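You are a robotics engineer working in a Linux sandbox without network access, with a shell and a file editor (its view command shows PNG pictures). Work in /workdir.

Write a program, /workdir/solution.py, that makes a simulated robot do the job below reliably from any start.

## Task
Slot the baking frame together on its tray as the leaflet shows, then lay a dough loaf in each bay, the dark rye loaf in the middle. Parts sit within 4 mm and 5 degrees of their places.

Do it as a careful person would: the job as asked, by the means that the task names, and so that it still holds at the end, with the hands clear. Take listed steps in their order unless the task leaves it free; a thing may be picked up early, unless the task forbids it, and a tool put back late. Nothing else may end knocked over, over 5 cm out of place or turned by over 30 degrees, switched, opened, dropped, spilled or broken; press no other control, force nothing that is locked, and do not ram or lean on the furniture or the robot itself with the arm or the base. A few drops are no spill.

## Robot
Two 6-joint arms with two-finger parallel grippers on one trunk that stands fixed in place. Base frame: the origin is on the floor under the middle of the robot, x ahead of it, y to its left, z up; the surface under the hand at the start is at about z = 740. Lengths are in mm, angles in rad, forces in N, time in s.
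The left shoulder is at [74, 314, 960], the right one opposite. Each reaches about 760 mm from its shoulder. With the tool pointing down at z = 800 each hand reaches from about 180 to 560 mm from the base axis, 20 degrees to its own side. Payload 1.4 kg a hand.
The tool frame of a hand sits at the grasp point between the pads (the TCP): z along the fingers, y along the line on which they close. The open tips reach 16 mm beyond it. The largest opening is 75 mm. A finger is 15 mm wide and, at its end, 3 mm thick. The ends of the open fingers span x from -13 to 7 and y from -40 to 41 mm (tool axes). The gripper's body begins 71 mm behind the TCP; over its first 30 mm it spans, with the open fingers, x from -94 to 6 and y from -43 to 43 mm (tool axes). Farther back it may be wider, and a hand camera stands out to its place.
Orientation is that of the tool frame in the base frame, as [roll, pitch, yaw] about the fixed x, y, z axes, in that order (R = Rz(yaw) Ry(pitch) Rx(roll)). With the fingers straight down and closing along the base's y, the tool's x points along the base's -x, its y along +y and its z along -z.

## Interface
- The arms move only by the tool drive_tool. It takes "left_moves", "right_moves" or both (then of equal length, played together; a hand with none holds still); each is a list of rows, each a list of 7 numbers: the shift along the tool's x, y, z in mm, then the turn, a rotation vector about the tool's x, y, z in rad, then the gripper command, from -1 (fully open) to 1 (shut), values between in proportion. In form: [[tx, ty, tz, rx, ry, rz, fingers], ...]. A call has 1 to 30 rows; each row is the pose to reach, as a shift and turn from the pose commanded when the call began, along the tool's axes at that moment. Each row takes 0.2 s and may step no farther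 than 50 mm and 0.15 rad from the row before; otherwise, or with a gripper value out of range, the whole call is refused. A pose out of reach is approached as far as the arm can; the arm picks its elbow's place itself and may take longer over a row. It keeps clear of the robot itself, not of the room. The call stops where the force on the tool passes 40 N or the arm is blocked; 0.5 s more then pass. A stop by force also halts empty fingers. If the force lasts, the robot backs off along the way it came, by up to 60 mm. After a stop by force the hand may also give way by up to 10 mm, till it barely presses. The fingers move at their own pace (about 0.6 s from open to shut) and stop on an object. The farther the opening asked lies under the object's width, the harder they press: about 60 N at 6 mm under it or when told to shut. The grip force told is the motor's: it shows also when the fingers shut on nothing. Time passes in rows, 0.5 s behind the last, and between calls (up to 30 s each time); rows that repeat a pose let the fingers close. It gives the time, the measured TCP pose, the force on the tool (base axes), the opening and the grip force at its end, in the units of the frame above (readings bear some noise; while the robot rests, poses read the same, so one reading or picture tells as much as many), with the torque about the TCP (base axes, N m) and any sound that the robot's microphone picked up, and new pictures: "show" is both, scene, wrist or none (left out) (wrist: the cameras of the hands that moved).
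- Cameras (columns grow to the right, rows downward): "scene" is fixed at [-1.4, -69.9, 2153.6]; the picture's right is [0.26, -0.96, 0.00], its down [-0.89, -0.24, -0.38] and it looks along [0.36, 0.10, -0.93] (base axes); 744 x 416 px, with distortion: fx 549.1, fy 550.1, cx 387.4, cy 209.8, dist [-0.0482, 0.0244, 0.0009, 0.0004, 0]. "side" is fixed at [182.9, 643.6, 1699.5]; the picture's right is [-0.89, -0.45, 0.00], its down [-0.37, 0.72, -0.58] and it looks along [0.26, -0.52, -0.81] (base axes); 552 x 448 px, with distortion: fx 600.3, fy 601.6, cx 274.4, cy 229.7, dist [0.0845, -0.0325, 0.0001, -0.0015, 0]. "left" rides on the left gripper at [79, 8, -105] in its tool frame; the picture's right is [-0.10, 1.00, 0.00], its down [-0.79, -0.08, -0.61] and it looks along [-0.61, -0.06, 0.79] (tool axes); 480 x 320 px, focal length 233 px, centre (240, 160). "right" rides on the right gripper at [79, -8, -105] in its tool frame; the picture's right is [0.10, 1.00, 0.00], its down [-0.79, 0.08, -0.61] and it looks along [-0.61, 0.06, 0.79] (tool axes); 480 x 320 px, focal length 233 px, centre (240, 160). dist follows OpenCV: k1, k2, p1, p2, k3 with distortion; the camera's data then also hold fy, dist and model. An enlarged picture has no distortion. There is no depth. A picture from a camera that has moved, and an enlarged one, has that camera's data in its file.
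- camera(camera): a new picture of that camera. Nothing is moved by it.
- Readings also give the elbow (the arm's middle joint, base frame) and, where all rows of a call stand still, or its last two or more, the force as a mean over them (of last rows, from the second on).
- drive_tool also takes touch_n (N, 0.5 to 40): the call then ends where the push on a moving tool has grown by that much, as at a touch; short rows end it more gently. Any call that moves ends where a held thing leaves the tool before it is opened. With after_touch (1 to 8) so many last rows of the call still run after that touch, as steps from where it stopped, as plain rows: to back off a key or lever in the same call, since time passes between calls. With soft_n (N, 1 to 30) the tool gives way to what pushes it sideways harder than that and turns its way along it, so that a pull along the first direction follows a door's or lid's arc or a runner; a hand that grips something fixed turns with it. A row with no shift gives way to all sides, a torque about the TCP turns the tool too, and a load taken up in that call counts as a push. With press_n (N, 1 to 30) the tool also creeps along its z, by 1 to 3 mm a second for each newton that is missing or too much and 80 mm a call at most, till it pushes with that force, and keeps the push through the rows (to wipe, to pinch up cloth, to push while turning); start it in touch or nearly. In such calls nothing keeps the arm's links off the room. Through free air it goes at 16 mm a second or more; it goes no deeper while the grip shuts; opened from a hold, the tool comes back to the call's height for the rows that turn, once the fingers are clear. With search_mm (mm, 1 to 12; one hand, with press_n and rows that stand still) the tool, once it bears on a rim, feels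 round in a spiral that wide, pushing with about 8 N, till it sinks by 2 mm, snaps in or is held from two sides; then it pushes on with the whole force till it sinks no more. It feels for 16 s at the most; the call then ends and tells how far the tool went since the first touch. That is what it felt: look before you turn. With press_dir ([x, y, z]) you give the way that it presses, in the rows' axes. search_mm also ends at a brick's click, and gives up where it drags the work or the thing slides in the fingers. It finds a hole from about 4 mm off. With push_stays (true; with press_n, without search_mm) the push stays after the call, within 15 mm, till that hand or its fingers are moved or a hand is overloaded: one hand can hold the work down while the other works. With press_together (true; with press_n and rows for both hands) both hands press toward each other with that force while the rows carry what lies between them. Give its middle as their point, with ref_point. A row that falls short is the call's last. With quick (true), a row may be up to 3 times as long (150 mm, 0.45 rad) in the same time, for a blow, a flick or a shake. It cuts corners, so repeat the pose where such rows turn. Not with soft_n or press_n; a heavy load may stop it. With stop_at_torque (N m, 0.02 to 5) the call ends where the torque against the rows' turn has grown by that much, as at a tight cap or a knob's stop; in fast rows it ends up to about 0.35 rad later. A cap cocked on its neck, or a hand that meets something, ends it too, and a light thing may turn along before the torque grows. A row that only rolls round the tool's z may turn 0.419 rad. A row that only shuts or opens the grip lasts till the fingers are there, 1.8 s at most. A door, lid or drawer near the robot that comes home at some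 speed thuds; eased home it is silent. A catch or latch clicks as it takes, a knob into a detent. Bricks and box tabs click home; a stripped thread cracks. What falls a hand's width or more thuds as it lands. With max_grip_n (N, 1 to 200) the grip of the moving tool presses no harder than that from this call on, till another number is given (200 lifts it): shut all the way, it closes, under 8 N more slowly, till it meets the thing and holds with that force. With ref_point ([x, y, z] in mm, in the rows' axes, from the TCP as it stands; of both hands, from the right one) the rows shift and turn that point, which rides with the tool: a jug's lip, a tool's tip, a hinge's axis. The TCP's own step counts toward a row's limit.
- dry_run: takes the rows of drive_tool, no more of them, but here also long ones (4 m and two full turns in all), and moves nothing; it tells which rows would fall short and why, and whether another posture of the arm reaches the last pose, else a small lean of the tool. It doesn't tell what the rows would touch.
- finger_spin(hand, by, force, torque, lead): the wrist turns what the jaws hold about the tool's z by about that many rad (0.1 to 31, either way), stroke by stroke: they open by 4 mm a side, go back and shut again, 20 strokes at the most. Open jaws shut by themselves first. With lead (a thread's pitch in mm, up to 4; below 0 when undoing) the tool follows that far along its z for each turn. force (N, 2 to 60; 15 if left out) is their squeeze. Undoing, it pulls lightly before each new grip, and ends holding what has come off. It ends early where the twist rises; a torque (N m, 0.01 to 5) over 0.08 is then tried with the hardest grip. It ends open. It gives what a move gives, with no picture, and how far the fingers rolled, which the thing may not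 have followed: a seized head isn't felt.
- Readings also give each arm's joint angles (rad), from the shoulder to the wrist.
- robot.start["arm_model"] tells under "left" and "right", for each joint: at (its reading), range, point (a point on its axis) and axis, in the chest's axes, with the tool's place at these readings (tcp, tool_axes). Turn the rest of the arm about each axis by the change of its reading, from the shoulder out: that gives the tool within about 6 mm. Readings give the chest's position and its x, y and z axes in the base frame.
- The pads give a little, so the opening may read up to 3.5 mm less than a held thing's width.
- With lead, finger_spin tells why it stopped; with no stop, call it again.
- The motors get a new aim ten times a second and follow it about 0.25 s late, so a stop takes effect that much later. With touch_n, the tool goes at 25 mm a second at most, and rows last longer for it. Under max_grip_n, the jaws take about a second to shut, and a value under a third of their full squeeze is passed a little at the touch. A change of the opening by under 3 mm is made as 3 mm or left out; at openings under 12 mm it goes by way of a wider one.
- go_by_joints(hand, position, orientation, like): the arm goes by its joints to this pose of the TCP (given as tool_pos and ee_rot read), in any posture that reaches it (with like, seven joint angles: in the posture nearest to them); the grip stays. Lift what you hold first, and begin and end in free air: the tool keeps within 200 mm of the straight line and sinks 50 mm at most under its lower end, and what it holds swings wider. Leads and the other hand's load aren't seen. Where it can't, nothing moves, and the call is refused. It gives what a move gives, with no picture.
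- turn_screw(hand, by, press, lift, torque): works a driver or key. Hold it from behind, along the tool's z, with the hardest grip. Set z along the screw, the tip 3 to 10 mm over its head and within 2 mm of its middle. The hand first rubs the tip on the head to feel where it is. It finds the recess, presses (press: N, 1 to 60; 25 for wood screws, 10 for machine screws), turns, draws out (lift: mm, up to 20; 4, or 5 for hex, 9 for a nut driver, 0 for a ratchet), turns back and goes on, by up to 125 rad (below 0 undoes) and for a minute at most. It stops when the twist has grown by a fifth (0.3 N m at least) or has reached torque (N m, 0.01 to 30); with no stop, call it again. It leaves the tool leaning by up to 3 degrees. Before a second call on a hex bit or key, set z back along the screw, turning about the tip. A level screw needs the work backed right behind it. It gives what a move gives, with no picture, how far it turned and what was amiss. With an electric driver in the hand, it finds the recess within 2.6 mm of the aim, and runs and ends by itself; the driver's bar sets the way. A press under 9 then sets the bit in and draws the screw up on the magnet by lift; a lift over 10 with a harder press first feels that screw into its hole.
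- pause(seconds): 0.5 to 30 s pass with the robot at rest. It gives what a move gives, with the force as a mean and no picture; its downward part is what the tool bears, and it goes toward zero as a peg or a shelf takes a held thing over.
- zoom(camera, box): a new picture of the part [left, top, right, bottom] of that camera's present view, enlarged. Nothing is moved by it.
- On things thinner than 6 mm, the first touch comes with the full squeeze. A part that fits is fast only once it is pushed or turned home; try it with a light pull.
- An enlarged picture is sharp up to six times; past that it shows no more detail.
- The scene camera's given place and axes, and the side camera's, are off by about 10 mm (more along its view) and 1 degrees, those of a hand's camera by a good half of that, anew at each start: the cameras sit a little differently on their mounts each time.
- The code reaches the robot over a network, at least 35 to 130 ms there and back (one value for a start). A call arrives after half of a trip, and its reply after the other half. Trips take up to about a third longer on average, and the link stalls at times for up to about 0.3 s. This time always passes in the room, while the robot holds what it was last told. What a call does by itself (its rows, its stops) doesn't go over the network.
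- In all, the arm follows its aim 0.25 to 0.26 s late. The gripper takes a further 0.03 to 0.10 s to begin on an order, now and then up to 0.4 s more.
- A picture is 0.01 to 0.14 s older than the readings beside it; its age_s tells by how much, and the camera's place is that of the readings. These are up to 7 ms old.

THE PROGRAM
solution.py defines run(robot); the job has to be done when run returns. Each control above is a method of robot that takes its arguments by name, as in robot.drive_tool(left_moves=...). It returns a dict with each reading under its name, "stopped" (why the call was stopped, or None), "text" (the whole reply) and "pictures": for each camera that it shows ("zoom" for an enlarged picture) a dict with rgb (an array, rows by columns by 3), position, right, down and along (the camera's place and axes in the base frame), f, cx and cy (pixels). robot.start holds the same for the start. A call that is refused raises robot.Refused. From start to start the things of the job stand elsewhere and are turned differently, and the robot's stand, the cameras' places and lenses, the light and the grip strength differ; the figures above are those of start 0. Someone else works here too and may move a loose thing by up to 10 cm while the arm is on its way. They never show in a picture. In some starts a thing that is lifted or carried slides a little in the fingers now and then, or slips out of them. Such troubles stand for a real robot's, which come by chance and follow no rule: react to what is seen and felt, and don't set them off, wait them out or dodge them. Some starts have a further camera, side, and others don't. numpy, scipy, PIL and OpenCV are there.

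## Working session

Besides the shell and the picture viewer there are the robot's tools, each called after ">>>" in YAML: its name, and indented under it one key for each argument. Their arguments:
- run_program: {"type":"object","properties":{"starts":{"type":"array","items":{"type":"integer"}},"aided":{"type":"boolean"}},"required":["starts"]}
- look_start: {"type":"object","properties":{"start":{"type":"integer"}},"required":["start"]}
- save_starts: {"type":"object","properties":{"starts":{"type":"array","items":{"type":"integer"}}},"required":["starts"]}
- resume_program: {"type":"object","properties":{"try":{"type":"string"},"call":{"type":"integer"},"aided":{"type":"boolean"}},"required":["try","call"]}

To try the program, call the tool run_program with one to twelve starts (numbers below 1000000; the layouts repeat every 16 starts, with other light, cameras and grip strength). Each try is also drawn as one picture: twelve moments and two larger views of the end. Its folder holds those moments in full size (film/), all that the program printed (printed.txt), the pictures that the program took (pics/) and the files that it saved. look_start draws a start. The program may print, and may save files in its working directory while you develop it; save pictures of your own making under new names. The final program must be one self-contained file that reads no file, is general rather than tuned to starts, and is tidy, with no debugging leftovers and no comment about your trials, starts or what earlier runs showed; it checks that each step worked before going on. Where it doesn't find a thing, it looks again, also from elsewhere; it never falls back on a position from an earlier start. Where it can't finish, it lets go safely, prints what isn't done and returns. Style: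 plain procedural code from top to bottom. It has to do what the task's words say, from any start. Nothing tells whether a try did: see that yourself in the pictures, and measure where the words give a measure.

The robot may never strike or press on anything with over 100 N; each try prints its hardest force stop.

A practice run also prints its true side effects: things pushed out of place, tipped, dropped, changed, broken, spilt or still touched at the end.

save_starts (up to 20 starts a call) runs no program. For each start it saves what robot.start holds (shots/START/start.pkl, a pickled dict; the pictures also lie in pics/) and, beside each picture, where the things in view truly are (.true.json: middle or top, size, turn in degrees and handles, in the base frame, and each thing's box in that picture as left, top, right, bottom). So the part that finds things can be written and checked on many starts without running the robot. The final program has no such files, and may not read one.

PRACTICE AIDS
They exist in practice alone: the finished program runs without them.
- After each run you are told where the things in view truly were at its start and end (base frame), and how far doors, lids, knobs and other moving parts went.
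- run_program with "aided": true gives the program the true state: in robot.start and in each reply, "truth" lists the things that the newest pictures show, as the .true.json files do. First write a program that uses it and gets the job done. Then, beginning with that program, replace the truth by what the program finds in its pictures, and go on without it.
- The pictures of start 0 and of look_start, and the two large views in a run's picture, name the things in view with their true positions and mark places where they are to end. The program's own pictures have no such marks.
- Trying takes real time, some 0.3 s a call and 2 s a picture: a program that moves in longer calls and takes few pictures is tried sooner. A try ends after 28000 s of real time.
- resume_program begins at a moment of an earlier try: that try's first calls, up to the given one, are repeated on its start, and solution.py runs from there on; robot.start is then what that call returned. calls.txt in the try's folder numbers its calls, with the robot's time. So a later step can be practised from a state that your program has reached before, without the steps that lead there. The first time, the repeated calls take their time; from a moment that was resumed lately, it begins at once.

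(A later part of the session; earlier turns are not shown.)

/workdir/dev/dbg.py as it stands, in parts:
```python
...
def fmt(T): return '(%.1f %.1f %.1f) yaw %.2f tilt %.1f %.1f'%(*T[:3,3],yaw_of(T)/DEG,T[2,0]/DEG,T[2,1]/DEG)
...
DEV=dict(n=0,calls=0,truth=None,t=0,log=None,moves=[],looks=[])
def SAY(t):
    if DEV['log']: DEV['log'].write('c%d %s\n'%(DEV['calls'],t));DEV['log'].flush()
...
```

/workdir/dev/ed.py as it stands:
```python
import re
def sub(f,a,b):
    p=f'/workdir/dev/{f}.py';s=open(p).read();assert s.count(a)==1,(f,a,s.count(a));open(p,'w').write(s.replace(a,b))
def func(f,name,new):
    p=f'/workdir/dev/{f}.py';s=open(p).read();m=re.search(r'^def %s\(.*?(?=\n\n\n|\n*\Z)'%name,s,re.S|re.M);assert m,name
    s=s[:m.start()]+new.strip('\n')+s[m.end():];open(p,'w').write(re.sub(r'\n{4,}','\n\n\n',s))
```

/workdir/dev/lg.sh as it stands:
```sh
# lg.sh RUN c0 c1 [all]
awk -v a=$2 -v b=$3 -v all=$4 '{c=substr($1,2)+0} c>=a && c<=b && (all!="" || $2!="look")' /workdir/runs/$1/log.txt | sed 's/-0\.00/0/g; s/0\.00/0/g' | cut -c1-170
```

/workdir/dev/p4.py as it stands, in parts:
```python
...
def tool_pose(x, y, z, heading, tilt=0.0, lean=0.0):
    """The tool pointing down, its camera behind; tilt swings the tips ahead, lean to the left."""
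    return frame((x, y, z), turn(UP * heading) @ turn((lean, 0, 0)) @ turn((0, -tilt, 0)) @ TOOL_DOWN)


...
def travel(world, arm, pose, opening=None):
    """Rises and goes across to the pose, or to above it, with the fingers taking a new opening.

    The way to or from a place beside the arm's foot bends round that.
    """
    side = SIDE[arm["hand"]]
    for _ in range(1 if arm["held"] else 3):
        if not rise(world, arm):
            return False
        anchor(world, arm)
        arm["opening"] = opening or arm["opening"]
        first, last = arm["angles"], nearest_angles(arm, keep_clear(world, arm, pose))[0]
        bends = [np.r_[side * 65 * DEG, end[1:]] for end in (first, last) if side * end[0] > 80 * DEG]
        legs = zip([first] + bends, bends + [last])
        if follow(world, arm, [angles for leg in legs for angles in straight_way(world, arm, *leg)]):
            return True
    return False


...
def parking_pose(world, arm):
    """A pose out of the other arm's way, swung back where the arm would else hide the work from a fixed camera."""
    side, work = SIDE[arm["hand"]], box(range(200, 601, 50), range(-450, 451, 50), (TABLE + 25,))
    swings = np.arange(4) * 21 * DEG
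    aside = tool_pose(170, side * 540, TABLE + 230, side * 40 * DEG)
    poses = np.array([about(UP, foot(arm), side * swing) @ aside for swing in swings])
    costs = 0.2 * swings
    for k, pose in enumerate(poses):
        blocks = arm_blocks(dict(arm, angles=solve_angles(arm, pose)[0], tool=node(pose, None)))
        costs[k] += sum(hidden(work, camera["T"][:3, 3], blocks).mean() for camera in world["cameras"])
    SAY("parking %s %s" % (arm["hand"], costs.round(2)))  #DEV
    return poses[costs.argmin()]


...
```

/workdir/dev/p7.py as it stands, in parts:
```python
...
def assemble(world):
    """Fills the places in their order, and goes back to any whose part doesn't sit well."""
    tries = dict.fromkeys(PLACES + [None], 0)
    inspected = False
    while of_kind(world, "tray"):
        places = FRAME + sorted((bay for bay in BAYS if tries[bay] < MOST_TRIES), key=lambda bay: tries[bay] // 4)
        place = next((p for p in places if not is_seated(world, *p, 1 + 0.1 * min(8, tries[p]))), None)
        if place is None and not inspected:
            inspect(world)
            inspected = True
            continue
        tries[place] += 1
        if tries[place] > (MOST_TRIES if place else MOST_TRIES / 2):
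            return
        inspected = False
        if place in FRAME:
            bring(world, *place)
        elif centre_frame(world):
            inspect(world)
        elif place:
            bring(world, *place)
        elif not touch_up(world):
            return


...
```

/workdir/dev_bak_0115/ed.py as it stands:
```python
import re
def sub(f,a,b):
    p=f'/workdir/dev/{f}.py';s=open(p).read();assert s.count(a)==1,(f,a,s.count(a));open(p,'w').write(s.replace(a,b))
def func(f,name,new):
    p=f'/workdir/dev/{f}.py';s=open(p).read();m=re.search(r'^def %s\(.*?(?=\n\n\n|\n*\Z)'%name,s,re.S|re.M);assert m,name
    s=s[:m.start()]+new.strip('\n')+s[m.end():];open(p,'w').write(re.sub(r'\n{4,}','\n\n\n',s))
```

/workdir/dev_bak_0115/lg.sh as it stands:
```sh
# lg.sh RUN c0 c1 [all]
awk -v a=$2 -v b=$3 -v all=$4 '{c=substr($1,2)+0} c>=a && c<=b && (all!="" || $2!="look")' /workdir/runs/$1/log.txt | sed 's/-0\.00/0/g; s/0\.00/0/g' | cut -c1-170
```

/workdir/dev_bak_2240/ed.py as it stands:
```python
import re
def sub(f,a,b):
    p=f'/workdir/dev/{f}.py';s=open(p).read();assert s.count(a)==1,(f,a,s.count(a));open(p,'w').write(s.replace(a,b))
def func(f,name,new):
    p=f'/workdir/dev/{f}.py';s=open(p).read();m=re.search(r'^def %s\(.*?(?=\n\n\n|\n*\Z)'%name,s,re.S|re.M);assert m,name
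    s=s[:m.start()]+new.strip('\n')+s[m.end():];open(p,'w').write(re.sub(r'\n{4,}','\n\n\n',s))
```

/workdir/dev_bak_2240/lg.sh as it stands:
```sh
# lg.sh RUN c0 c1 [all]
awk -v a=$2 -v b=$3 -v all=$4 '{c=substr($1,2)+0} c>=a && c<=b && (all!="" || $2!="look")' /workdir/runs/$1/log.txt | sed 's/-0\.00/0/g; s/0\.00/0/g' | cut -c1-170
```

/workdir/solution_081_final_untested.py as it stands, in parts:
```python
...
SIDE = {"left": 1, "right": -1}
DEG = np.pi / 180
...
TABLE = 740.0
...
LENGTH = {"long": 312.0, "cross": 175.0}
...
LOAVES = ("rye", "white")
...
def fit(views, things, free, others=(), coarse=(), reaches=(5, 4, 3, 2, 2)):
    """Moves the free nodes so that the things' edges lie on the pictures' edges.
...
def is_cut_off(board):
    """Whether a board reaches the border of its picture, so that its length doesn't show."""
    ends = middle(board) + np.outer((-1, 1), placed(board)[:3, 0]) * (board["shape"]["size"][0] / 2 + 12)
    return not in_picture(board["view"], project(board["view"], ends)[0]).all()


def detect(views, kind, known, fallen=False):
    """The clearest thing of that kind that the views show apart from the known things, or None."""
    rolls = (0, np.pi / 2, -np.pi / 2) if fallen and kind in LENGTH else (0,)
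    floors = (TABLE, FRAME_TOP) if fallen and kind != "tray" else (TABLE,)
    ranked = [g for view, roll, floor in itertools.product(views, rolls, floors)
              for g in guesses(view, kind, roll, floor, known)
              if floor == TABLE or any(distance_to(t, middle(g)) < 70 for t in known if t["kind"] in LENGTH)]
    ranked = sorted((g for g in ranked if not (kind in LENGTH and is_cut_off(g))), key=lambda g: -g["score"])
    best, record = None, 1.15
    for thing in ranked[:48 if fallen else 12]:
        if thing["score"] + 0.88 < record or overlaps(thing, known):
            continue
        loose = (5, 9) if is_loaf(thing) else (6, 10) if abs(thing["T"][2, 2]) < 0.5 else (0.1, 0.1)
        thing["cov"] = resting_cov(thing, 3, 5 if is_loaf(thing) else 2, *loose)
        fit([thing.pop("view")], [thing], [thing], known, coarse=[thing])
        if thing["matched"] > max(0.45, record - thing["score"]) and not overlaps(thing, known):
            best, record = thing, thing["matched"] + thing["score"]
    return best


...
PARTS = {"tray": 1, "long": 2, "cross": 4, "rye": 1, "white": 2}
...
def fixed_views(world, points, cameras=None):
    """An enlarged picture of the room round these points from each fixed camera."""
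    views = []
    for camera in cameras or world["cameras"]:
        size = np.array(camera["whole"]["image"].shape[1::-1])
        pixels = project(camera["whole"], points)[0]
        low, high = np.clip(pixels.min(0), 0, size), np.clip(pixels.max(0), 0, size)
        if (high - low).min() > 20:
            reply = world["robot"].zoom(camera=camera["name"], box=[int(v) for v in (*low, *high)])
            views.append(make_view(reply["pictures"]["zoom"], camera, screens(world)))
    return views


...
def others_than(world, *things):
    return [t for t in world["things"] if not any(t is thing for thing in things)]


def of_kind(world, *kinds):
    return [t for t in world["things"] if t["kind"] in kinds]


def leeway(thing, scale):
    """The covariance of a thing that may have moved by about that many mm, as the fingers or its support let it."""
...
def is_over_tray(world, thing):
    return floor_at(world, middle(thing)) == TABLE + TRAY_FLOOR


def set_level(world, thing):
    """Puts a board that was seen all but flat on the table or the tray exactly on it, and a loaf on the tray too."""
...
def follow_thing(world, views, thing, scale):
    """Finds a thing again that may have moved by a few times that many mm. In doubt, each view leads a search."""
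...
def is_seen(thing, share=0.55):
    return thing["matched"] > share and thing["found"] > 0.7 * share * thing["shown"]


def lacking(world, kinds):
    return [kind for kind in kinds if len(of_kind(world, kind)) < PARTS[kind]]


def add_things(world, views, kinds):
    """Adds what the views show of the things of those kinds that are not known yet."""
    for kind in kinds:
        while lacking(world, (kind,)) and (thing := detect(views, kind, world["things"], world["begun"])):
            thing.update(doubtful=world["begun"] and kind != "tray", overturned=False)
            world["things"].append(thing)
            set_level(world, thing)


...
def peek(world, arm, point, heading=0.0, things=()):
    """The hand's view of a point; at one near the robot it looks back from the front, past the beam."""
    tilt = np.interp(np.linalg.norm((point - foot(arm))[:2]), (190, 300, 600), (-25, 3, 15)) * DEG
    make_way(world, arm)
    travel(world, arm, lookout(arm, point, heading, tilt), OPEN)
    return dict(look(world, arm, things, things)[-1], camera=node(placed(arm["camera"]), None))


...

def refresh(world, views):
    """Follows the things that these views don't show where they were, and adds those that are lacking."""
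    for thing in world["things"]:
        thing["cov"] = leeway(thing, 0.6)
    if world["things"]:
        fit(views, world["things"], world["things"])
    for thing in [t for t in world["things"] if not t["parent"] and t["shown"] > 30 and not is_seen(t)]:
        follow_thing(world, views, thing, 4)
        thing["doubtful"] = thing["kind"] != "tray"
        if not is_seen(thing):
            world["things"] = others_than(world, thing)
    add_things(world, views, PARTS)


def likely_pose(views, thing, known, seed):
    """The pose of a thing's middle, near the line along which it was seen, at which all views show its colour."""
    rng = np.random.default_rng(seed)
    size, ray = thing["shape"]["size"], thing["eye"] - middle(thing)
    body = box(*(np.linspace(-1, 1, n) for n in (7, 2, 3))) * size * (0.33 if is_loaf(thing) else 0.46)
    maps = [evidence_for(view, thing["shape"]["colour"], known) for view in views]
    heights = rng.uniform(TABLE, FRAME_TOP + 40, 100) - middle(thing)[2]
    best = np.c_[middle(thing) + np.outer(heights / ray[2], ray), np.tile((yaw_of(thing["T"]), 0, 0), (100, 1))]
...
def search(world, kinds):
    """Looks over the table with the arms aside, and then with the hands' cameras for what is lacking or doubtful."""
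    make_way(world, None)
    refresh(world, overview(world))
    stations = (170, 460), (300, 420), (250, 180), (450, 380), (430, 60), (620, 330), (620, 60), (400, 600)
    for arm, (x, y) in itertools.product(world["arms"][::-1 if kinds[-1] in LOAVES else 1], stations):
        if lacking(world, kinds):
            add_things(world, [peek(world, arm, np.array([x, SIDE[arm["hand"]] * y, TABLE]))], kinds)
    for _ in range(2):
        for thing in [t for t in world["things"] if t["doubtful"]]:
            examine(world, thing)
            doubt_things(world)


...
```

```bash
cd /workdir && python - <<'E'
exec(open('/workdir/dev/ed.py').read())
sub('p4','np.r_[side * 65 * DEG, end[1:]] for end in (first, last) if side * end[0] > 80 * DEG','np.r_[side * 60 * DEG, end[1:]] for end in (first, last) if side * end[0] > 75 * DEG')
sub('p4','costs = 0.2 * swings','costs = 0.3 * swings')
sub('p5','def detect(views, kind, known, fallen=False):','def detect(views, kind, known, fallen=False, whole=True):')
sub('p5','''    ranked = sorted((g for g in ranked if not (kind in LENGTH and is_cut_off(g))), key=lambda g: -g["score"])''','''    ranked = sorted((g for g in ranked if not (whole and kind in LENGTH and is_cut_off(g))), key=lambda g: -g["score"])''')
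func('p5','add_things','''def add_things(world, views, kinds, whole=True):
    """Adds what the views show of the things of those kinds that are not known yet; boards have to show whole."""
    for kind in kinds:
        while lacking(world, (kind,)) and (thing := detect(views, kind, world["things"], world["begun"], whole)):
            thing.update(doubtful=(world["begun"] or not whole) and kind != "tray", overturned=False)
            world["things"].append(thing)
            set_level(world, thing)
            SAY("found %s %.2f %.2f %s" % (kind, thing["score"], thing["matched"], fmt(thing["T"])))  #DEV
''')
sub('p5','''    for arm, (x, y) in itertools.product(world["arms"][::-1 if kinds[-1] in LOAVES else 1], stations):
        if lacking(world, kinds):
            add_things(world, [peek(world, arm, np.array([x, SIDE[arm["hand"]] * y, TABLE]))], kinds)
''','''    views = []
    for arm, (x, y) in itertools.product(world["arms"][::-1 if kinds[-1] in LOAVES else 1], stations):
        if lacking(world, kinds):
            views.append(peek(world, arm, np.array([x, SIDE[arm["hand"]] * y, TABLE])))
            add_things(world, views[-1:], kinds)
    add_things(world, views, [kind for kind in kinds if kind in LENGTH], whole=False)
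''')
E
cat dev/build.sh; cat dev/exp.py | head -30; cat dev/dbg.py
```

```text
cd /workdir; if [ "$1" = final ]; then cat dev/p[0-9].py | grep -v '#DEV' > solution.py; else cat dev/p[0-9].py dev/dbg.py > solution.py; fi; [ "$1" = exp ] && cat dev/exp.py >> solution.py; python -c "import solution" && wc -l solution.py
# experiment: displace loaves in their bays and nudge them back
_assemble=assemble
def state(world,bay):
    t=occupant(world,*bay)
    if not t: return 'none'
    s=offset(t,goal_for(world,*bay));f=misplacement(world,*FRAME[3])
    return '(%.1f %.1f %.1f) frame(%.1f %.1f)'%(s[0],s[1],s[5]/DEG,f[0],f[1])
def assemble(world):
    _assemble(world)
    rng=np.random.default_rng(int(abs(middle(of_kind(world,'tray')[0])[0])))
    for k in range(6):
        bay=BAYS[k%3]
        e=np.array([rng.choice((-1,1))*rng.uniform(2.5,6),rng.uniform(-3,3),rng.choice((-1,1))*rng.uniform(2,7)])
        for extra in (e,0*e):
            if not occupant(world,*bay): break
            before=state(world,bay);DEV['extra']=upright(extra[0],extra[1],0,extra[2]*DEG)
            nudge_loaf(world,occupant(world,*bay),goal_for(world,*bay));inspect(world)
            SAY('EXP %s %s -> aim %s got %s'%(bay,before,extra.round(1),state(world,bay)))
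    DEV['extra']=np.eye(4)
    _assemble(world)
import pickle,sys,time
np.set_printoptions(suppress=True,linewidth=200,precision=2)
LAST={}
def DEBUG(views,matches): LAST['v']=views; LAST['m']=matches
def draw(view,matches=None,k=2):
    im=cv2.resize(np.clip(view['image'],0,255).astype(np.uint8)[:,:,::-1],None,fx=k,fy=k,interpolation=cv2.INTER_CUBIC).copy()
    for s,t,c in (matches if matches is not None else LAST['m']):
        if s['view'] is not view: continue
        p=(pixel_rates(s,[])[0]+.5)*k-.5
        for a,m,cc,o in zip(p,s['miss'],c,s['outline']):
            col=((0,255,0) if o else (255,255,0)) if cc>.2 and abs(m)<1.3 else ((0,0,255) if o else (255,0,255))
            cv2.circle(im,(int(round(a[0]*16)),int(round(a[1]*16))),12,col,-1,cv2.LINE_AA,4)
    return im
def sheet(ims,cols,path,w=None):
    if w: ims=[cv2.resize(i,(w,int(i.shape[0]*w/i.shape[1])),interpolation=cv2.INTER_AREA) for i in ims]
    H=max(i.shape[0] for i in ims);W=max(i.shape[1] for i in ims);rows=(len(ims)+cols-1)//cols
    o=np.zeros((rows*H,cols*W,3),np.uint8)
    for k,i in enumerate(ims): o[k//cols*H:k//cols*H+i.shape[0],k%cols*W:k%cols*W+i.shape[1]]=i if i.ndim==3 else i[...,None]
    cv2.imwrite(path,o)
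def fmt(T): return '(%.1f %.1f %.1f) yaw %.2f tilt %.1f %.1f'%(*T[:3,3],yaw_of(T)/DEG,T[2,0]/DEG,T[2,1]/DEG)
def fs(s): return '[%.1f %.1f %.1f | %.2f %.2f %.2f]'%(*s[:3],*(np.array(s[3:])/DEG))
CAND=[]
def desc(p):
    if p['cost']==np.inf: return 'X'
    T=p['take'];e=T[0,0]<0;T=T if e else HALF_TURN@T;a=Rotation.from_matrix(T[:3,:3]@TOOL_DOWN).as_euler('ZXY',degrees=True)
    return '%s%.0f(u%.0f t%.0f%s%s)'%(p['arm']['hand'][0].upper(),p['cost'],-T[0,3],-a[2],' l%.0f'%a[1] if abs(a[1])>1 else '',' s' if abs(a[0])>1 else '')

DEV=dict(n=0,calls=0,truth=None,t=0,log=None,moves=[],looks=[])
def SAY(t):
    if DEV['log']: DEV['log'].write('c%d %s\n'%(DEV['calls'],t));DEV['log'].flush()
def NOTE(arm,reply):
    DEV['moves'].append(dict(c=DEV['calls'],h=arm['hand'],cmd=arm['command'],q=arm['angles'],w=arm['width'],f=reply[arm['hand']+'_contact_force'],band=arm['band'],sag=arm['sag'],T=arm['tool']['T']))
    for k in reply:
        if 'sound' in k and reply[k]: SAY('SOUND '+str(reply[k]))
def LOOKED(world,arm,views,moved):
    if not DEV['log'] or not views: return
    DEV['n']+=1;sheet([draw(v,k=1) for v in views],3,'l%03d.jpg'%DEV['calls'])
    t='  look '+' '.join('%d/%d'%(v['found'],v['shown']) for v in views)
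    if arm: t+=' %s d%s'%(arm['hand'][0],fs(step_between(true_pose(arm,arm['angles']),arm['tool']['T'])))
    t+=''.join(' %s:%.2f'%(m['kind'][0],m['matched']) for m in moved)
    SAY(t)
    DEV['looks'].append(dict(c=DEV['calls'],truth=DEV['truth'],things=[(m['kind'],placed(m),m['parent'] is not None) for m in world['things']],cams=[placed(v['camera']) for v in views],gains=[v['camera'].get('gains',np.ones(3)) for v in views],screens=[np.array(v['screens'],np.float32) for v in views],tool=arm and arm['tool']['T']))
class Spy:
    def __init__(s,r): s.r=r;s.start=r.start;s.Refused=r.Refused
    def __getattr__(s,n):
        def f(**k):
            DEV['calls']+=1;r=getattr(s.r,n)(**k);DEV['t']=r.get('time_s',DEV['t'])
            if r.get('truth') and (n=='zoom' and k['camera']=='scene'): DEV['truth']=r['truth']
            return r
        return f
if 'run' in globals():
    _run=run
    def run(robot):
        DEV['log']=open('log.txt','w');t=time.time()
        try: _run(Spy(robot))
        finally: pickle.dump((DEV['moves'],DEV['looks']),open('log.pkl','wb'));print('calls',DEV['calls'],'real %.0f'%(time.time()-t))

def SHOT(arm):
    p=apply(arm['tool']['T'],(0,0,20))+box((-110,110),(-110,110),(-60,60));vs=fixed_views(DEV['w'],p)+[hand_view(DEV['w'],arm)]
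    sheet([draw(v,[],k=1) for v in vs],3,'s%03d.jpg'%DEV['calls'],400);SAY('shot w%.1f %s'%(arm['width'],fmt(arm['tool']['T'])));return True
```

```bash
cd /workdir && cp dev/exp.py dev/exp_nudge.py && cat > dev/exp.py <<'E'
# experiment: keep the plain parking pose where the scene camera is the one of start 420
_parking_pose=parking_pose
def parking_pose(world,arm):
    side=SIDE[arm['hand']]
    if abs(world['cameras'][0]['T'][1,3]-1052.6)<1: return tool_pose(170,side*540,TABLE+230,side*40*DEG)
    return _parking_pose(world,arm)
E
sh dev/build.sh exp
```

```text
2549 solution.py
```

>>> run_program:
  starts: [420,3204,3203,3236,3237,3227]
  aided: true

```text
start 420: the program crashed; ended at 660 s after 353 calls; force stops 0; side effects: none; picture: runs/087_start420/film.png
truly, at the start (base frame, mm): frame baking tray middle [310.0, -40.0, 748.0], turned 86.0 degrees; long frame side middle [450.0, 12.0, 767.0], turned -92.0 degrees; long frame side middle [488.0, 128.0, 767.0], turned -89.0 degrees; frame cross board middle [250.0, 223.0, 767.0], turned 7.0 degrees; frame cross board middle [350.0, 295.0, 767.0], turned 0.0 degrees; frame cross board middle [372.0, 331.0, 767.0], turned 2.0 degrees; frame cross board middle [419.0, 402.0, 767.0], turned -20.0 degrees; rye dough loaf middle [249.0, -459.0, 766.0], turned 13.0 degrees; white dough loaf middle [354.0, -340.0, 771.0], turned -85.0 degrees; white dough loaf middle [466.0, -346.0, 771.0], turned 139.0 degrees; floured loaf board middle [354.0, -340.0, 746.0], turned -80.0 degrees; baking frame leaflet middle [640.0, 24.0, 873.0], turned -87.0 degrees
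truly, at the end (base frame, mm): frame baking tray middle [310.0, -40.0, 748.0], turned 86.0 degrees; long frame side middle [373.0, -44.0, 771.0], turned -94.0 degrees; long frame side middle [247.0, -35.0, 771.0], turned -94.0 degrees; frame cross board middle [300.0, -171.0, 771.0], turned -4.0 degrees; frame cross board middle [307.0, -84.0, 772.0], turned -4.0 degrees; frame cross board middle [313.0, 4.0, 772.0], turned -4.0 degrees; frame cross board middle [320.0, 92.0, 772.0], turned -4.0 degrees; rye dough loaf middle [249.0, -459.0, 766.0], turned 13.0 degrees; white dough loaf middle [354.0, -340.0, 771.0], turned -85.0 degrees; white dough loaf middle [466.0, -346.0, 771.0], turned 139.0 degrees; floured loaf board middle [354.0, -340.0, 746.0], turned -80.0 degrees
calls 353 real 717
Traceback (most recent call last):
  File "solution.py", line 2538, in run
    try: _run(Spy(robot))
         ~~~~^^^^^^^^^^^^
  File "solution.py", line 2476, in run
    assemble(world)
    ~~~~~~~~^^^^^^^
  File "solution.py", line 2432, in assemble
    inspect(world)
    ~~~~~~~^^^^^^^
  File "solution.py", line 2411, in inspect
    SAY("inspect " + " ".join("%s(%.1f %.1f %.1f)" % (p[0][0], *(misplacement(world, *p)[[0, 1, 5]] / (1, 1, DEG))) for p in PLACES))  #DEV
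                     ~~~~~~~~^^^^^^^^^^^^^^^^^^^^^^^^^^^^^^^^^^^^^^^^^^^^^^^^^^^^^^^^^^^^^^^^^^^^^^^^^^^^^^^^^^^^^^^^^^^^^^^^^^^^^^^
  File "solution.py", line 2411, in <genexpr>
    SAY("inspect " + " ".join("%s(%.1f %.1f %.1f)" % (p[0][0], *(misplacement(world, *p)[[0, 1, 5]] / (1, 1, DEG))) for p in PLACES))  #DEV
                                                                 ~~~~~~~~~~~~^^^^^^^^^^^
  File "solution.py", line 2224, in misplacement
    thing = occupant(world, kind, at)
  File "solution.py", line 2219, in occupant
    return next((thing for thing in of_kind(world, kind) if lies_at(world, thing, kind, at)), None)
  File "solution.py", line 2219, in <genexpr>
    return next((thing for thing in of_kind(world, kind) if lies_at(world, thing, kind, at)), None)
                                                            ~~~~~~~^^^^^^^^^^^^^^^^^^^^^^^^
  File "solution.py", line 2213, in lies_at
    step = offset(thing, place_on_tray(world, kind, at))
                         ~~~~~~~~~~~~~^^^^^^^^^^^^^^^^^
  File "solution.py", line 2207, in place_on_tray
    T = of_kind(world, "tray")[0]["T"]
        ~~~~~~~~~~~~~~~~~~~~~~^^^
IndexError: list index out of range

start 3204: the program ran to its end; ended at 750 s after 460 calls; force stops 0; side effects: none; picture: runs/087_start3204/film.png
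truly, at the start (base frame, mm): frame baking tray middle [310.0, -40.0, 748.0], turned 86.0 degrees; long frame side middle [450.0, 12.0, 767.0], turned -92.0 degrees; long frame side middle [488.0, 128.0, 767.0], turned -89.0 degrees; frame cross board middle [250.0, 223.0, 767.0], turned 7.0 degrees; frame cross board middle [350.0, 295.0, 767.0], turned 0.0 degrees; frame cross board middle [372.0, 331.0, 767.0], turned 2.0 degrees; frame cross board middle [419.0, 402.0, 767.0], turned -20.0 degrees; rye dough loaf middle [249.0, -459.0, 766.0], turned 13.0 degrees; white dough loaf middle [354.0, -340.0, 771.0], turned -85.0 degrees; white dough loaf middle [466.0, -346.0, 771.0], turned 139.0 degrees; floured loaf board middle [354.0, -340.0, 746.0], turned -80.0 degrees; baking frame leaflet middle [640.0, 24.0, 873.0], turned -87.0 degrees
truly, at the end (base frame, mm): frame baking tray middle [310.0, -39.0, 748.0], turned 86.0 degrees; long frame side middle [373.0, -43.0, 771.0], turned -94.0 degrees; long frame side middle [247.0, -33.0, 771.0], turned -94.0 degrees; frame cross board middle [300.0, -169.0, 772.0], turned -4.0 degrees; frame cross board middle [306.0, -82.0, 772.0], turned -4.0 degrees; frame cross board middle [313.0, 5.0, 772.0], turned -4.0 degrees; frame cross board middle [320.0, 93.0, 771.0], turned -4.0 degrees; rye dough loaf middle [311.0, -38.0, 763.0], turned -6.0 degrees; white dough loaf middle [303.0, -125.0, 763.0], turned -4.0 degrees; white dough loaf middle [316.0, 49.0, 763.0], turned 176.0 degrees; floured loaf board middle [354.0, -340.0, 746.0], turned -80.0 degrees
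The frame is together and the loaves are in their bays.
calls 460 real 859

start 3203: the program ran to its end; ended at 774 s after 489 calls; force stops 0; side effects: none; picture: runs/087_start3203/film.png
truly, at the start (base frame, mm): frame baking tray middle [378.0, -137.0, 748.0], turned -82.0 degrees; long frame side middle [543.0, -104.0, 767.0], turned -87.0 degrees; long frame side middle [610.0, -64.0, 767.0], turned -82.0 degrees; frame cross board middle [481.0, 87.0, 767.0], turned 6.0 degrees; frame cross board middle [409.0, 145.0, 767.0], turned 4.0 degrees; frame cross board middle [413.0, 195.0, 767.0], turned 5.0 degrees; frame cross board middle [522.0, 265.0, 767.0], turned -22.0 degrees; rye dough loaf middle [297.0, -505.0, 767.0], turned 124.0 degrees; white dough loaf middle [416.0, -407.0, 771.0], turned 71.0 degrees; white dough loaf middle [594.0, -387.0, 768.0], turned -34.0 degrees; floured loaf board middle [446.0, -435.0, 746.0], turned -84.0 degrees
truly, at the end (base frame, mm): frame baking tray middle [379.0, -137.0, 748.0], turned -82.0 degrees; long frame side middle [442.0, -128.0, 771.0], turned -82.0 degrees; long frame side middle [316.0, -146.0, 771.0], turned -82.0 degrees; frame cross board middle [396.0, -268.0, 772.0], turned 8.0 degrees; frame cross board middle [385.0, -181.0, 772.0], turned 8.0 degrees; frame cross board middle [372.0, -94.0, 771.0], turned 8.0 degrees; frame cross board middle [361.0, -6.0, 771.0], turned 8.0 degrees; rye dough loaf middle [378.0, -136.0, 763.0], turned -172.0 degrees; white dough loaf middle [366.0, -50.0, 763.0], turned 9.0 degrees; white dough loaf middle [390.0, -224.0, 763.0], turned 8.0 degrees; floured loaf board middle [446.0, -435.0, 746.0], turned -84.0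 degrees
The frame is together and the loaves are in their bays.
calls 489 real 870

start 3236: the program ran to its end; ended at 710 s after 435 calls; force stops 0; side effects: none; picture: runs/087_start3236/film.png
truly, at the start (base frame, mm): frame baking tray middle [310.0, -40.0, 748.0], turned 86.0 degrees; long frame side middle [450.0, 12.0, 767.0], turned -92.0 degrees; long frame side middle [488.0, 128.0, 767.0], turned -89.0 degrees; frame cross board middle [250.0, 223.0, 767.0], turned 7.0 degrees; frame cross board middle [350.0, 295.0, 767.0], turned 0.0 degrees; frame cross board middle [372.0, 331.0, 767.0], turned 2.0 degrees; frame cross board middle [419.0, 402.0, 767.0], turned -20.0 degrees; rye dough loaf middle [249.0, -459.0, 766.0], turned 13.0 degrees; white dough loaf middle [354.0, -340.0, 771.0], turned -85.0 degrees; white dough loaf middle [466.0, -346.0, 771.0], turned 139.0 degrees; floured loaf board middle [354.0, -340.0, 746.0], turned -80.0 degrees; baking frame leaflet middle [640.0, 24.0, 873.0], turned -87.0 degrees
truly, at the end (base frame, mm): frame baking tray middle [310.0, -40.0, 748.0], turned 86.0 degrees; long frame side middle [374.0, -42.0, 771.0], turned -94.0 degrees; long frame side middle [247.0, -33.0, 771.0], turned -94.0 degrees; frame cross board middle [320.0, 94.0, 771.0], turned -4.0 degrees; frame cross board middle [307.0, -81.0, 771.0], turned -4.0 degrees; frame cross board middle [313.0, 6.0, 772.0], turned -4.0 degrees; frame cross board middle [301.0, -169.0, 771.0], turned 176.0 degrees; rye dough loaf middle [311.0, -38.0, 763.0], turned -5.0 degrees; white dough loaf middle [304.0, -125.0, 763.0], turned -3.0 degrees; white dough loaf middle [315.0, 50.0, 763.0], turned 175.0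 degrees; floured loaf board middle [354.0, -340.0, 746.0], turned -80.0 degrees
The frame is together and the loaves are in their bays.
calls 435 real 838

start 3237: the program ran to its end; ended at 686 s after 447 calls; force stops 0; side effects: none; picture: runs/087_start3237/film.png
truly, at the start (base frame, mm): frame baking tray middle [415.0, -20.0, 748.0], turned -88.0 degrees; long frame side middle [549.0, -43.0, 767.0], turned -87.0 degrees; long frame side middle [629.0, -21.0, 767.0], turned -95.0 degrees; frame cross board middle [447.0, 189.0, 767.0], turned 6.0 degrees; frame cross board middle [392.0, 237.0, 767.0], turned 6.0 degrees; frame cross board middle [350.0, 284.0, 767.0], turned -6.0 degrees; frame cross board middle [588.0, 318.0, 767.0], turned 6.0 degrees; rye dough loaf middle [273.0, -378.0, 771.0], turned -68.0 degrees; white dough loaf middle [367.0, -387.0, 771.0], turned -60.0 degrees; white dough loaf middle [538.0, -321.0, 771.0], turned 61.0 degrees; floured loaf board middle [408.0, -358.0, 746.0], turned -72.0 degrees
truly, at the end (base frame, mm): frame baking tray middle [415.0, -20.0, 748.0], turned -88.0 degrees; long frame side middle [479.0, -17.0, 771.0], turned -88.0 degrees; long frame side middle [352.0, -21.0, 771.0], turned -88.0 degrees; frame cross board middle [419.0, -151.0, 772.0], turned 2.0 degrees; frame cross board middle [417.0, -64.0, 772.0], turned 2.0 degrees; frame cross board middle [413.0, 24.0, 771.0], turned 2.0 degrees; frame cross board middle [411.0, 113.0, 771.0], turned 2.0 degrees; rye dough loaf middle [413.0, -20.0, 763.0], turned 1.0 degrees; white dough loaf middle [417.0, -107.0, 763.0], turned 2.0 degrees; white dough loaf middle [412.0, 68.0, 763.0], turned 1.0 degrees
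The frame is together and the loaves are in their bays.
calls 447 real 792

start 3227: the program ran to its end; ended at 671 s after 413 calls; force stops 0; side effects: none; picture: runs/087_start3227/film.png
truly, at the start (base frame, mm): frame baking tray middle [307.0, -78.0, 748.0], turned -93.0 degrees; long frame side middle [473.0, -95.0, 767.0], turned -81.0 degrees; long frame side middle [543.0, -48.0, 767.0], turned -89.0 degrees; frame cross board middle [305.0, 168.0, 767.0], turned 15.0 degrees; frame cross board middle [365.0, 230.0, 767.0], turned -9.0 degrees; frame cross board middle [341.0, 297.0, 767.0], turned -2.0 degrees; frame cross board middle [279.0, 385.0, 767.0], turned 37.0 degrees; rye dough loaf middle [161.0, -447.0, 759.0], turned 2.0 degrees; white dough loaf middle [309.0, -290.0, 766.0], turned -174.0 degrees; white dough loaf middle [447.0, -437.0, 771.0], turned 55.0 degrees; floured loaf board middle [343.0, -388.0, 746.0], turned -83.0 degrees
truly, at the end (base frame, mm): frame baking tray middle [307.0, -78.0, 748.0], turned -93.0 degrees; long frame side middle [371.0, -80.0, 771.0], turned -93.0 degrees; long frame side middle [244.0, -75.0, 771.0], turned -93.0 degrees; frame cross board middle [301.0, -209.0, 772.0], turned -3.0 degrees; frame cross board middle [310.0, -34.0, 771.0], turned -2.0 degrees; frame cross board middle [305.0, -122.0, 772.0], turned -3.0 degrees; frame cross board middle [315.0, 54.0, 771.0], turned -3.0 degrees; rye dough loaf middle [307.0, -78.0, 763.0], turned -3.0 degrees; white dough loaf middle [311.0, 9.0, 763.0], turned 177.0 degrees; white dough loaf middle [301.0, -165.0, 763.0], turned -2.0 degrees
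The frame is together and the loaves are in their bays.
calls 413 real 774
```

```bash
cd /workdir && grep -v "  look\|miss\|dipped\|seated\|in hand" runs/087_start420/log.txt | cut -c1-200 | tail -50; tail -12 runs/087_start420/log.txt | cut -c1-200; for s in 3204 3203 3236 3237 3227; do grep "parking\|FINAL\|DROPPED\|SEARCH\|lost" runs/087_start$s/log.txt | cut -c1-200; done
```

```text
c6 found long 0.62 0.90 (473.9 150.3 740.0) yaw 90.90 tilt 0.0 0.0
c6 found cross 0.70 0.72 (407.2 421.2 740.0) yaw 160.96 tilt 0.0 0.0
c8 found white 0.43 0.74 (462.6 -339.8 745.1) yaw 136.92 tilt -2.7 0.2
c32 found cross 0.39 0.91 (361.6 347.2 740.0) yaw 2.52 tilt 0.0 0.0
c34 found cross 0.41 0.89 (338.9 310.8 740.0) yaw 0.41 tilt 0.0 0.0
c38 found tray 0.59 0.92 (301.4 -25.7 740.0) yaw 86.08 tilt -0.0 -0.0
c42 found long 0.36 0.91 (442.4 27.5 740.0) yaw 88.50 tilt 0.0 0.0
c65 found cross 0.68 0.63 (249.5 238.6 740.0) yaw 7.62 tilt 0.0 0.0
c74 examined cross 153/160 (239.6 237.8 740.5) yaw 7.49 tilt 0.1 0.2
c74 == long -63.5 L0(u-0 t8)
c109 left at [-0.8 -0.0 -0.0 | -0.00 0.00 0.13]
c109 == long 63.5 L0(u-0 t-0)
c158 left at [2.3 0.6 0.0 | -0.00 -0.00 -0.09]
c158 == long 63.5 L0(u-0 t-0)
c188 left at [0.0 -0.5 -0.0 | -0.00 0.00 0.45]
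c188 == cross -132.0 R10(u-15 t-8 l36)
c223 left at [0.4 0.6 -0.0 | -0.00 0.00 -0.09]
c223 == cross -44.0 L0(u20 t-0)
c247 stray tray 43/72 -> 55/71 [2.3 0.1 0.0 | 0.00 0.00 -0.03]
c256 left at [-0.0 0.7 0.0 | -0.00 -0.00 0.16]
c256 == cross 44.0 L0(u20 t-0)
c285 left at [0.0 0.3 0.0 | -0.00 -0.00 0.26]
c285 == cross 132.0 L0(u20 t-0)
c317 left at [-0.1 0.2 0.0 | 0.00 -0.00 0.17]
c317 == drag R0(u20 t-0)[-0.6 3.4 0.0 | 0.00 -0.00 0.23]
c344 before  l(-2.9 0.8 -0.0) l(-1.3 -0.2 -0.1) c(0.3 1.1 -0.1) c(-0.5 1.8 -0.5) c(-0.4 2.2 -0.2) c(0.6 2.2 -0.8) w(inf inf inf) r(inf inf inf) w(inf inf inf)
c353 lost tray 0.38 12/32
c317 == drag R0(u20 t-0)[-0.6 3.4 0.0 | 0.00 -0.00 0.23]
c321   look 0/0 449/474 r d[-0.0 0.0 0.6 | 0.27 0.03 0.02] c:0.91
c323   look 424/451 r d[-0.0 0.2 -0.2 | 0.05 0.02 -0.05]
c325   look 382/424 r d[0.7 0.8 -0.5 | 0.03 -0.02 -0.10]
c325 grip miss 1.1
c336   look 0/0 374/440 r d[-1.1 -0.8 0.9 | -0.02 0.04 0.16]
c336 z743 miss 1.1 [0.4 -0.3 -2.1 | 0.05 0.25 0.08]
c341   look 0/0 477/502 r d[-0.0 0.1 0.1 | -0.04 -0.01 0.01] c:0.95 l:0.82 l:0.94 c:0.93 c:0.92 c:0.83
c344 before  l(-2.9 0.8 -0.0) l(-1.3 -0.2 -0.1) c(0.3 1.1 -0.1) c(-0.5 1.8 -0.5) c(-0.4 2.2 -0.2) c(0.6 2.2 -0.8) w(inf inf inf) r(inf inf inf) w(inf inf inf)
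c347   look 914/969 418/464 l d[0.1 0.6 0.9 | -0.21 0.11 -0.05] t:0.72
c351   look 0/0 393/429 r d[0.5 -2.0 0.3 | 0.00 -0.09 0.14] t:0.07
c353 lost tray 0.38 12/32
c0 parking left [0.96 0.25 0.22 0.33]
c0 parking right [0.66 0.95 0.96 0.66]
c460 FINAL l(-0.1 -0.0 -0.1) l(-0.1 0.2 -0.1) c(-0.0 0.4 -0.0) c(0.6 -0.0 -0.1) c(0.2 0.5 0.0) c(-0.2 0.5 0.0) w(0.8 1.1 -0.1) r(-1.0 -0.0 -1.9) w(-0.0 -0.3 0.3)
c0 parking left [0.16 0.13 0.22 0.33]
c0 parking right [0.   0.11 0.22 0.33]
c357 SEARCH
c414 DROPPED width 24.1
c415 SEARCH
c489 FINAL l(-1.2 -0.3 0.0) l(-2.0 -0.1 0.0) c(0.1 1.8 0.4) c(0.0 1.2 0.2) c(0.2 1.6 0.1) c(-0.3 1.4 0.2) w(0.8 1.5 0.8) r(1.0 0.4 -0.4) w(0.2 1.2 -0.2)
c0 parking left [0.65 0.98 0.24 0.36]
c0 parking right [0.   0.11 0.22 0.33]
c435 FINAL l(2.3 -0.5 0.1) l(1.9 -0.2 0.2) c(-0.8 -1.3 0.3) c(0.2 -2.0 0.2) c(0.3 -2.2 0.3) c(-0.3 -1.6 0.3) w(1.3 -1.4 -0.6) r(-0.0 -1.8 -1.4) w(-0.5 -2.1 -0.0)
c0 parking left [0.   0.11 0.22 0.33]
c0 parking right [0.88 0.4  0.22 0.33]
c447 FINAL l(0.6 -0.8 0.3) l(0.2 -0.3 0.3) c(-0.9 0.4 0.3) c(-0.9 -0.7 0.2) c(0.2 -0.2 0.2) c(0.1 -0.7 0.2) w(-0.3 0.0 -1.8) r(1.2 0.4 0.0) w(-0.0 -0.1 0.6)
c0 parking left [0.   0.11 0.22 0.33]
c0 parking right [0.55 0.48 0.36 0.44]
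c413 FINAL l(1.3 -0.8 0.3) l(0.3 -0.2 0.2) c(-0.6 -0.1 0.6) c(-0.7 -1.1 0.5) c(-0.1 -0.6 0.6) c(-0.4 -0.9 0.5) w(0.6 0.2 -0.5) r(0.3 0.1 0.3) w(0.7 -0.4 0.1)
```

```bash
cd /workdir && python - <<'E'
exec(open('/workdir/dev/ed.py').read())
func('p5','refresh','''def refresh(world, views):
    """Follows the things that these views don't show where they were, and adds those that are lacking.

    The tray may hardly show under the frame; it is taken to be there as long as a board is seen to stand on it.
    """
    for thing in world["things"]:
        thing["cov"] = leeway(thing, 0.6)
    if world["things"]:
        fit(views, world["things"], world["things"])
    laden = any(t["level"] and is_seen(t) and is_over_tray(world, t) for t in of_kind(world, *LENGTH))
    for thing in [t for t in world["things"] if not t["parent"] and t["shown"] > 30 and not is_seen(t)]:
        before = dict(thing)
        follow_thing(world, views, thing, 4)
        thing["doubtful"] = thing["kind"] != "tray"
        if not is_seen(thing) and thing["kind"] == "tray" and laden:
            thing.update(before)
        elif not is_seen(thing):
            SAY("lost %s %.2f %d/%d" % (thing["kind"], thing["matched"], thing["found"], thing["shown"]))  #DEV
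            world["things"] = others_than(world, thing)
    add_things(world, views, PARTS)
''')
sub('p7','''def assemble(world):''','''def has_tray(world):
    if lacking(world, ("tray",)):
        search(world, ("tray",))
    return not lacking(world, ("tray",))


def assemble(world):''')
sub('p7','''    while of_kind(world, "tray"):''','''    while has_tray(world):''')
sub('p7','''        SAY("inspect " + " ".join(''','''        if of_kind(world, "tray"): SAY("inspect " + " ".join(''')
E
sh dev/lg.sh 087_start3203 335 420 | cut -c1-170 | head -60
```

```text
c335 in hand [-0.0 -0.2 1.5 | 0.03 -0.18 0.22] w45.4 f3.7
c340 z800 miss 0.6 [-0.2 -0.1 1.6 | -0.20 0.30 -0.11]
c346 z757 miss 1.3 [0.6 -1.2 -0.8 | -0.12 -0.10 0.04]
c353 left at [1.8 -1.3 0.0 | 0 0 0.24]
c353 == white -88.0 R2(u8 t24)
c357 SEARCH
c362 == white -88.0 X
c370 == detour R9(u8 t24 l12) (450.0 -380.0 752.0) yaw 0 tilt 0.0 0.0
c382 grip miss 1.3
c383 shut w45.6 f3.9
c383 skim 1.3
c384 short 0
c388 in hand [-1.0 -1.1 -3.4 | 0.06 -0.28 -2.33] w45.6 f3.6
c399 left at [-0.4 -2.1 -1.2 | -5.33 0.04 -0.27]
c399 == white -88.0 R0(u3 t-0)
c411 grip miss 1.8
c412 shut w45.8 f4.1
c414 STOPPED stopped in row 8 (right hand): the held thing left the tool; the commanded 
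c414 DROPPED width 24.1
c415 SEARCH
```

```bash
cd /workdir; cat > dev/exp.py <<'E'
# experiment: no side camera where the left hand starts at an odd y
_run2=run
def run(robot):
    if int(robot.start['left_tool_pos'][1])%3==0:
        robot.start['pictures'].pop('side');print('NO SIDE')
    _run2(robot)
E
cp dev/exp.py dev/exp_noside.py; sh dev/build.sh exp
```

```text
2562 solution.py
```

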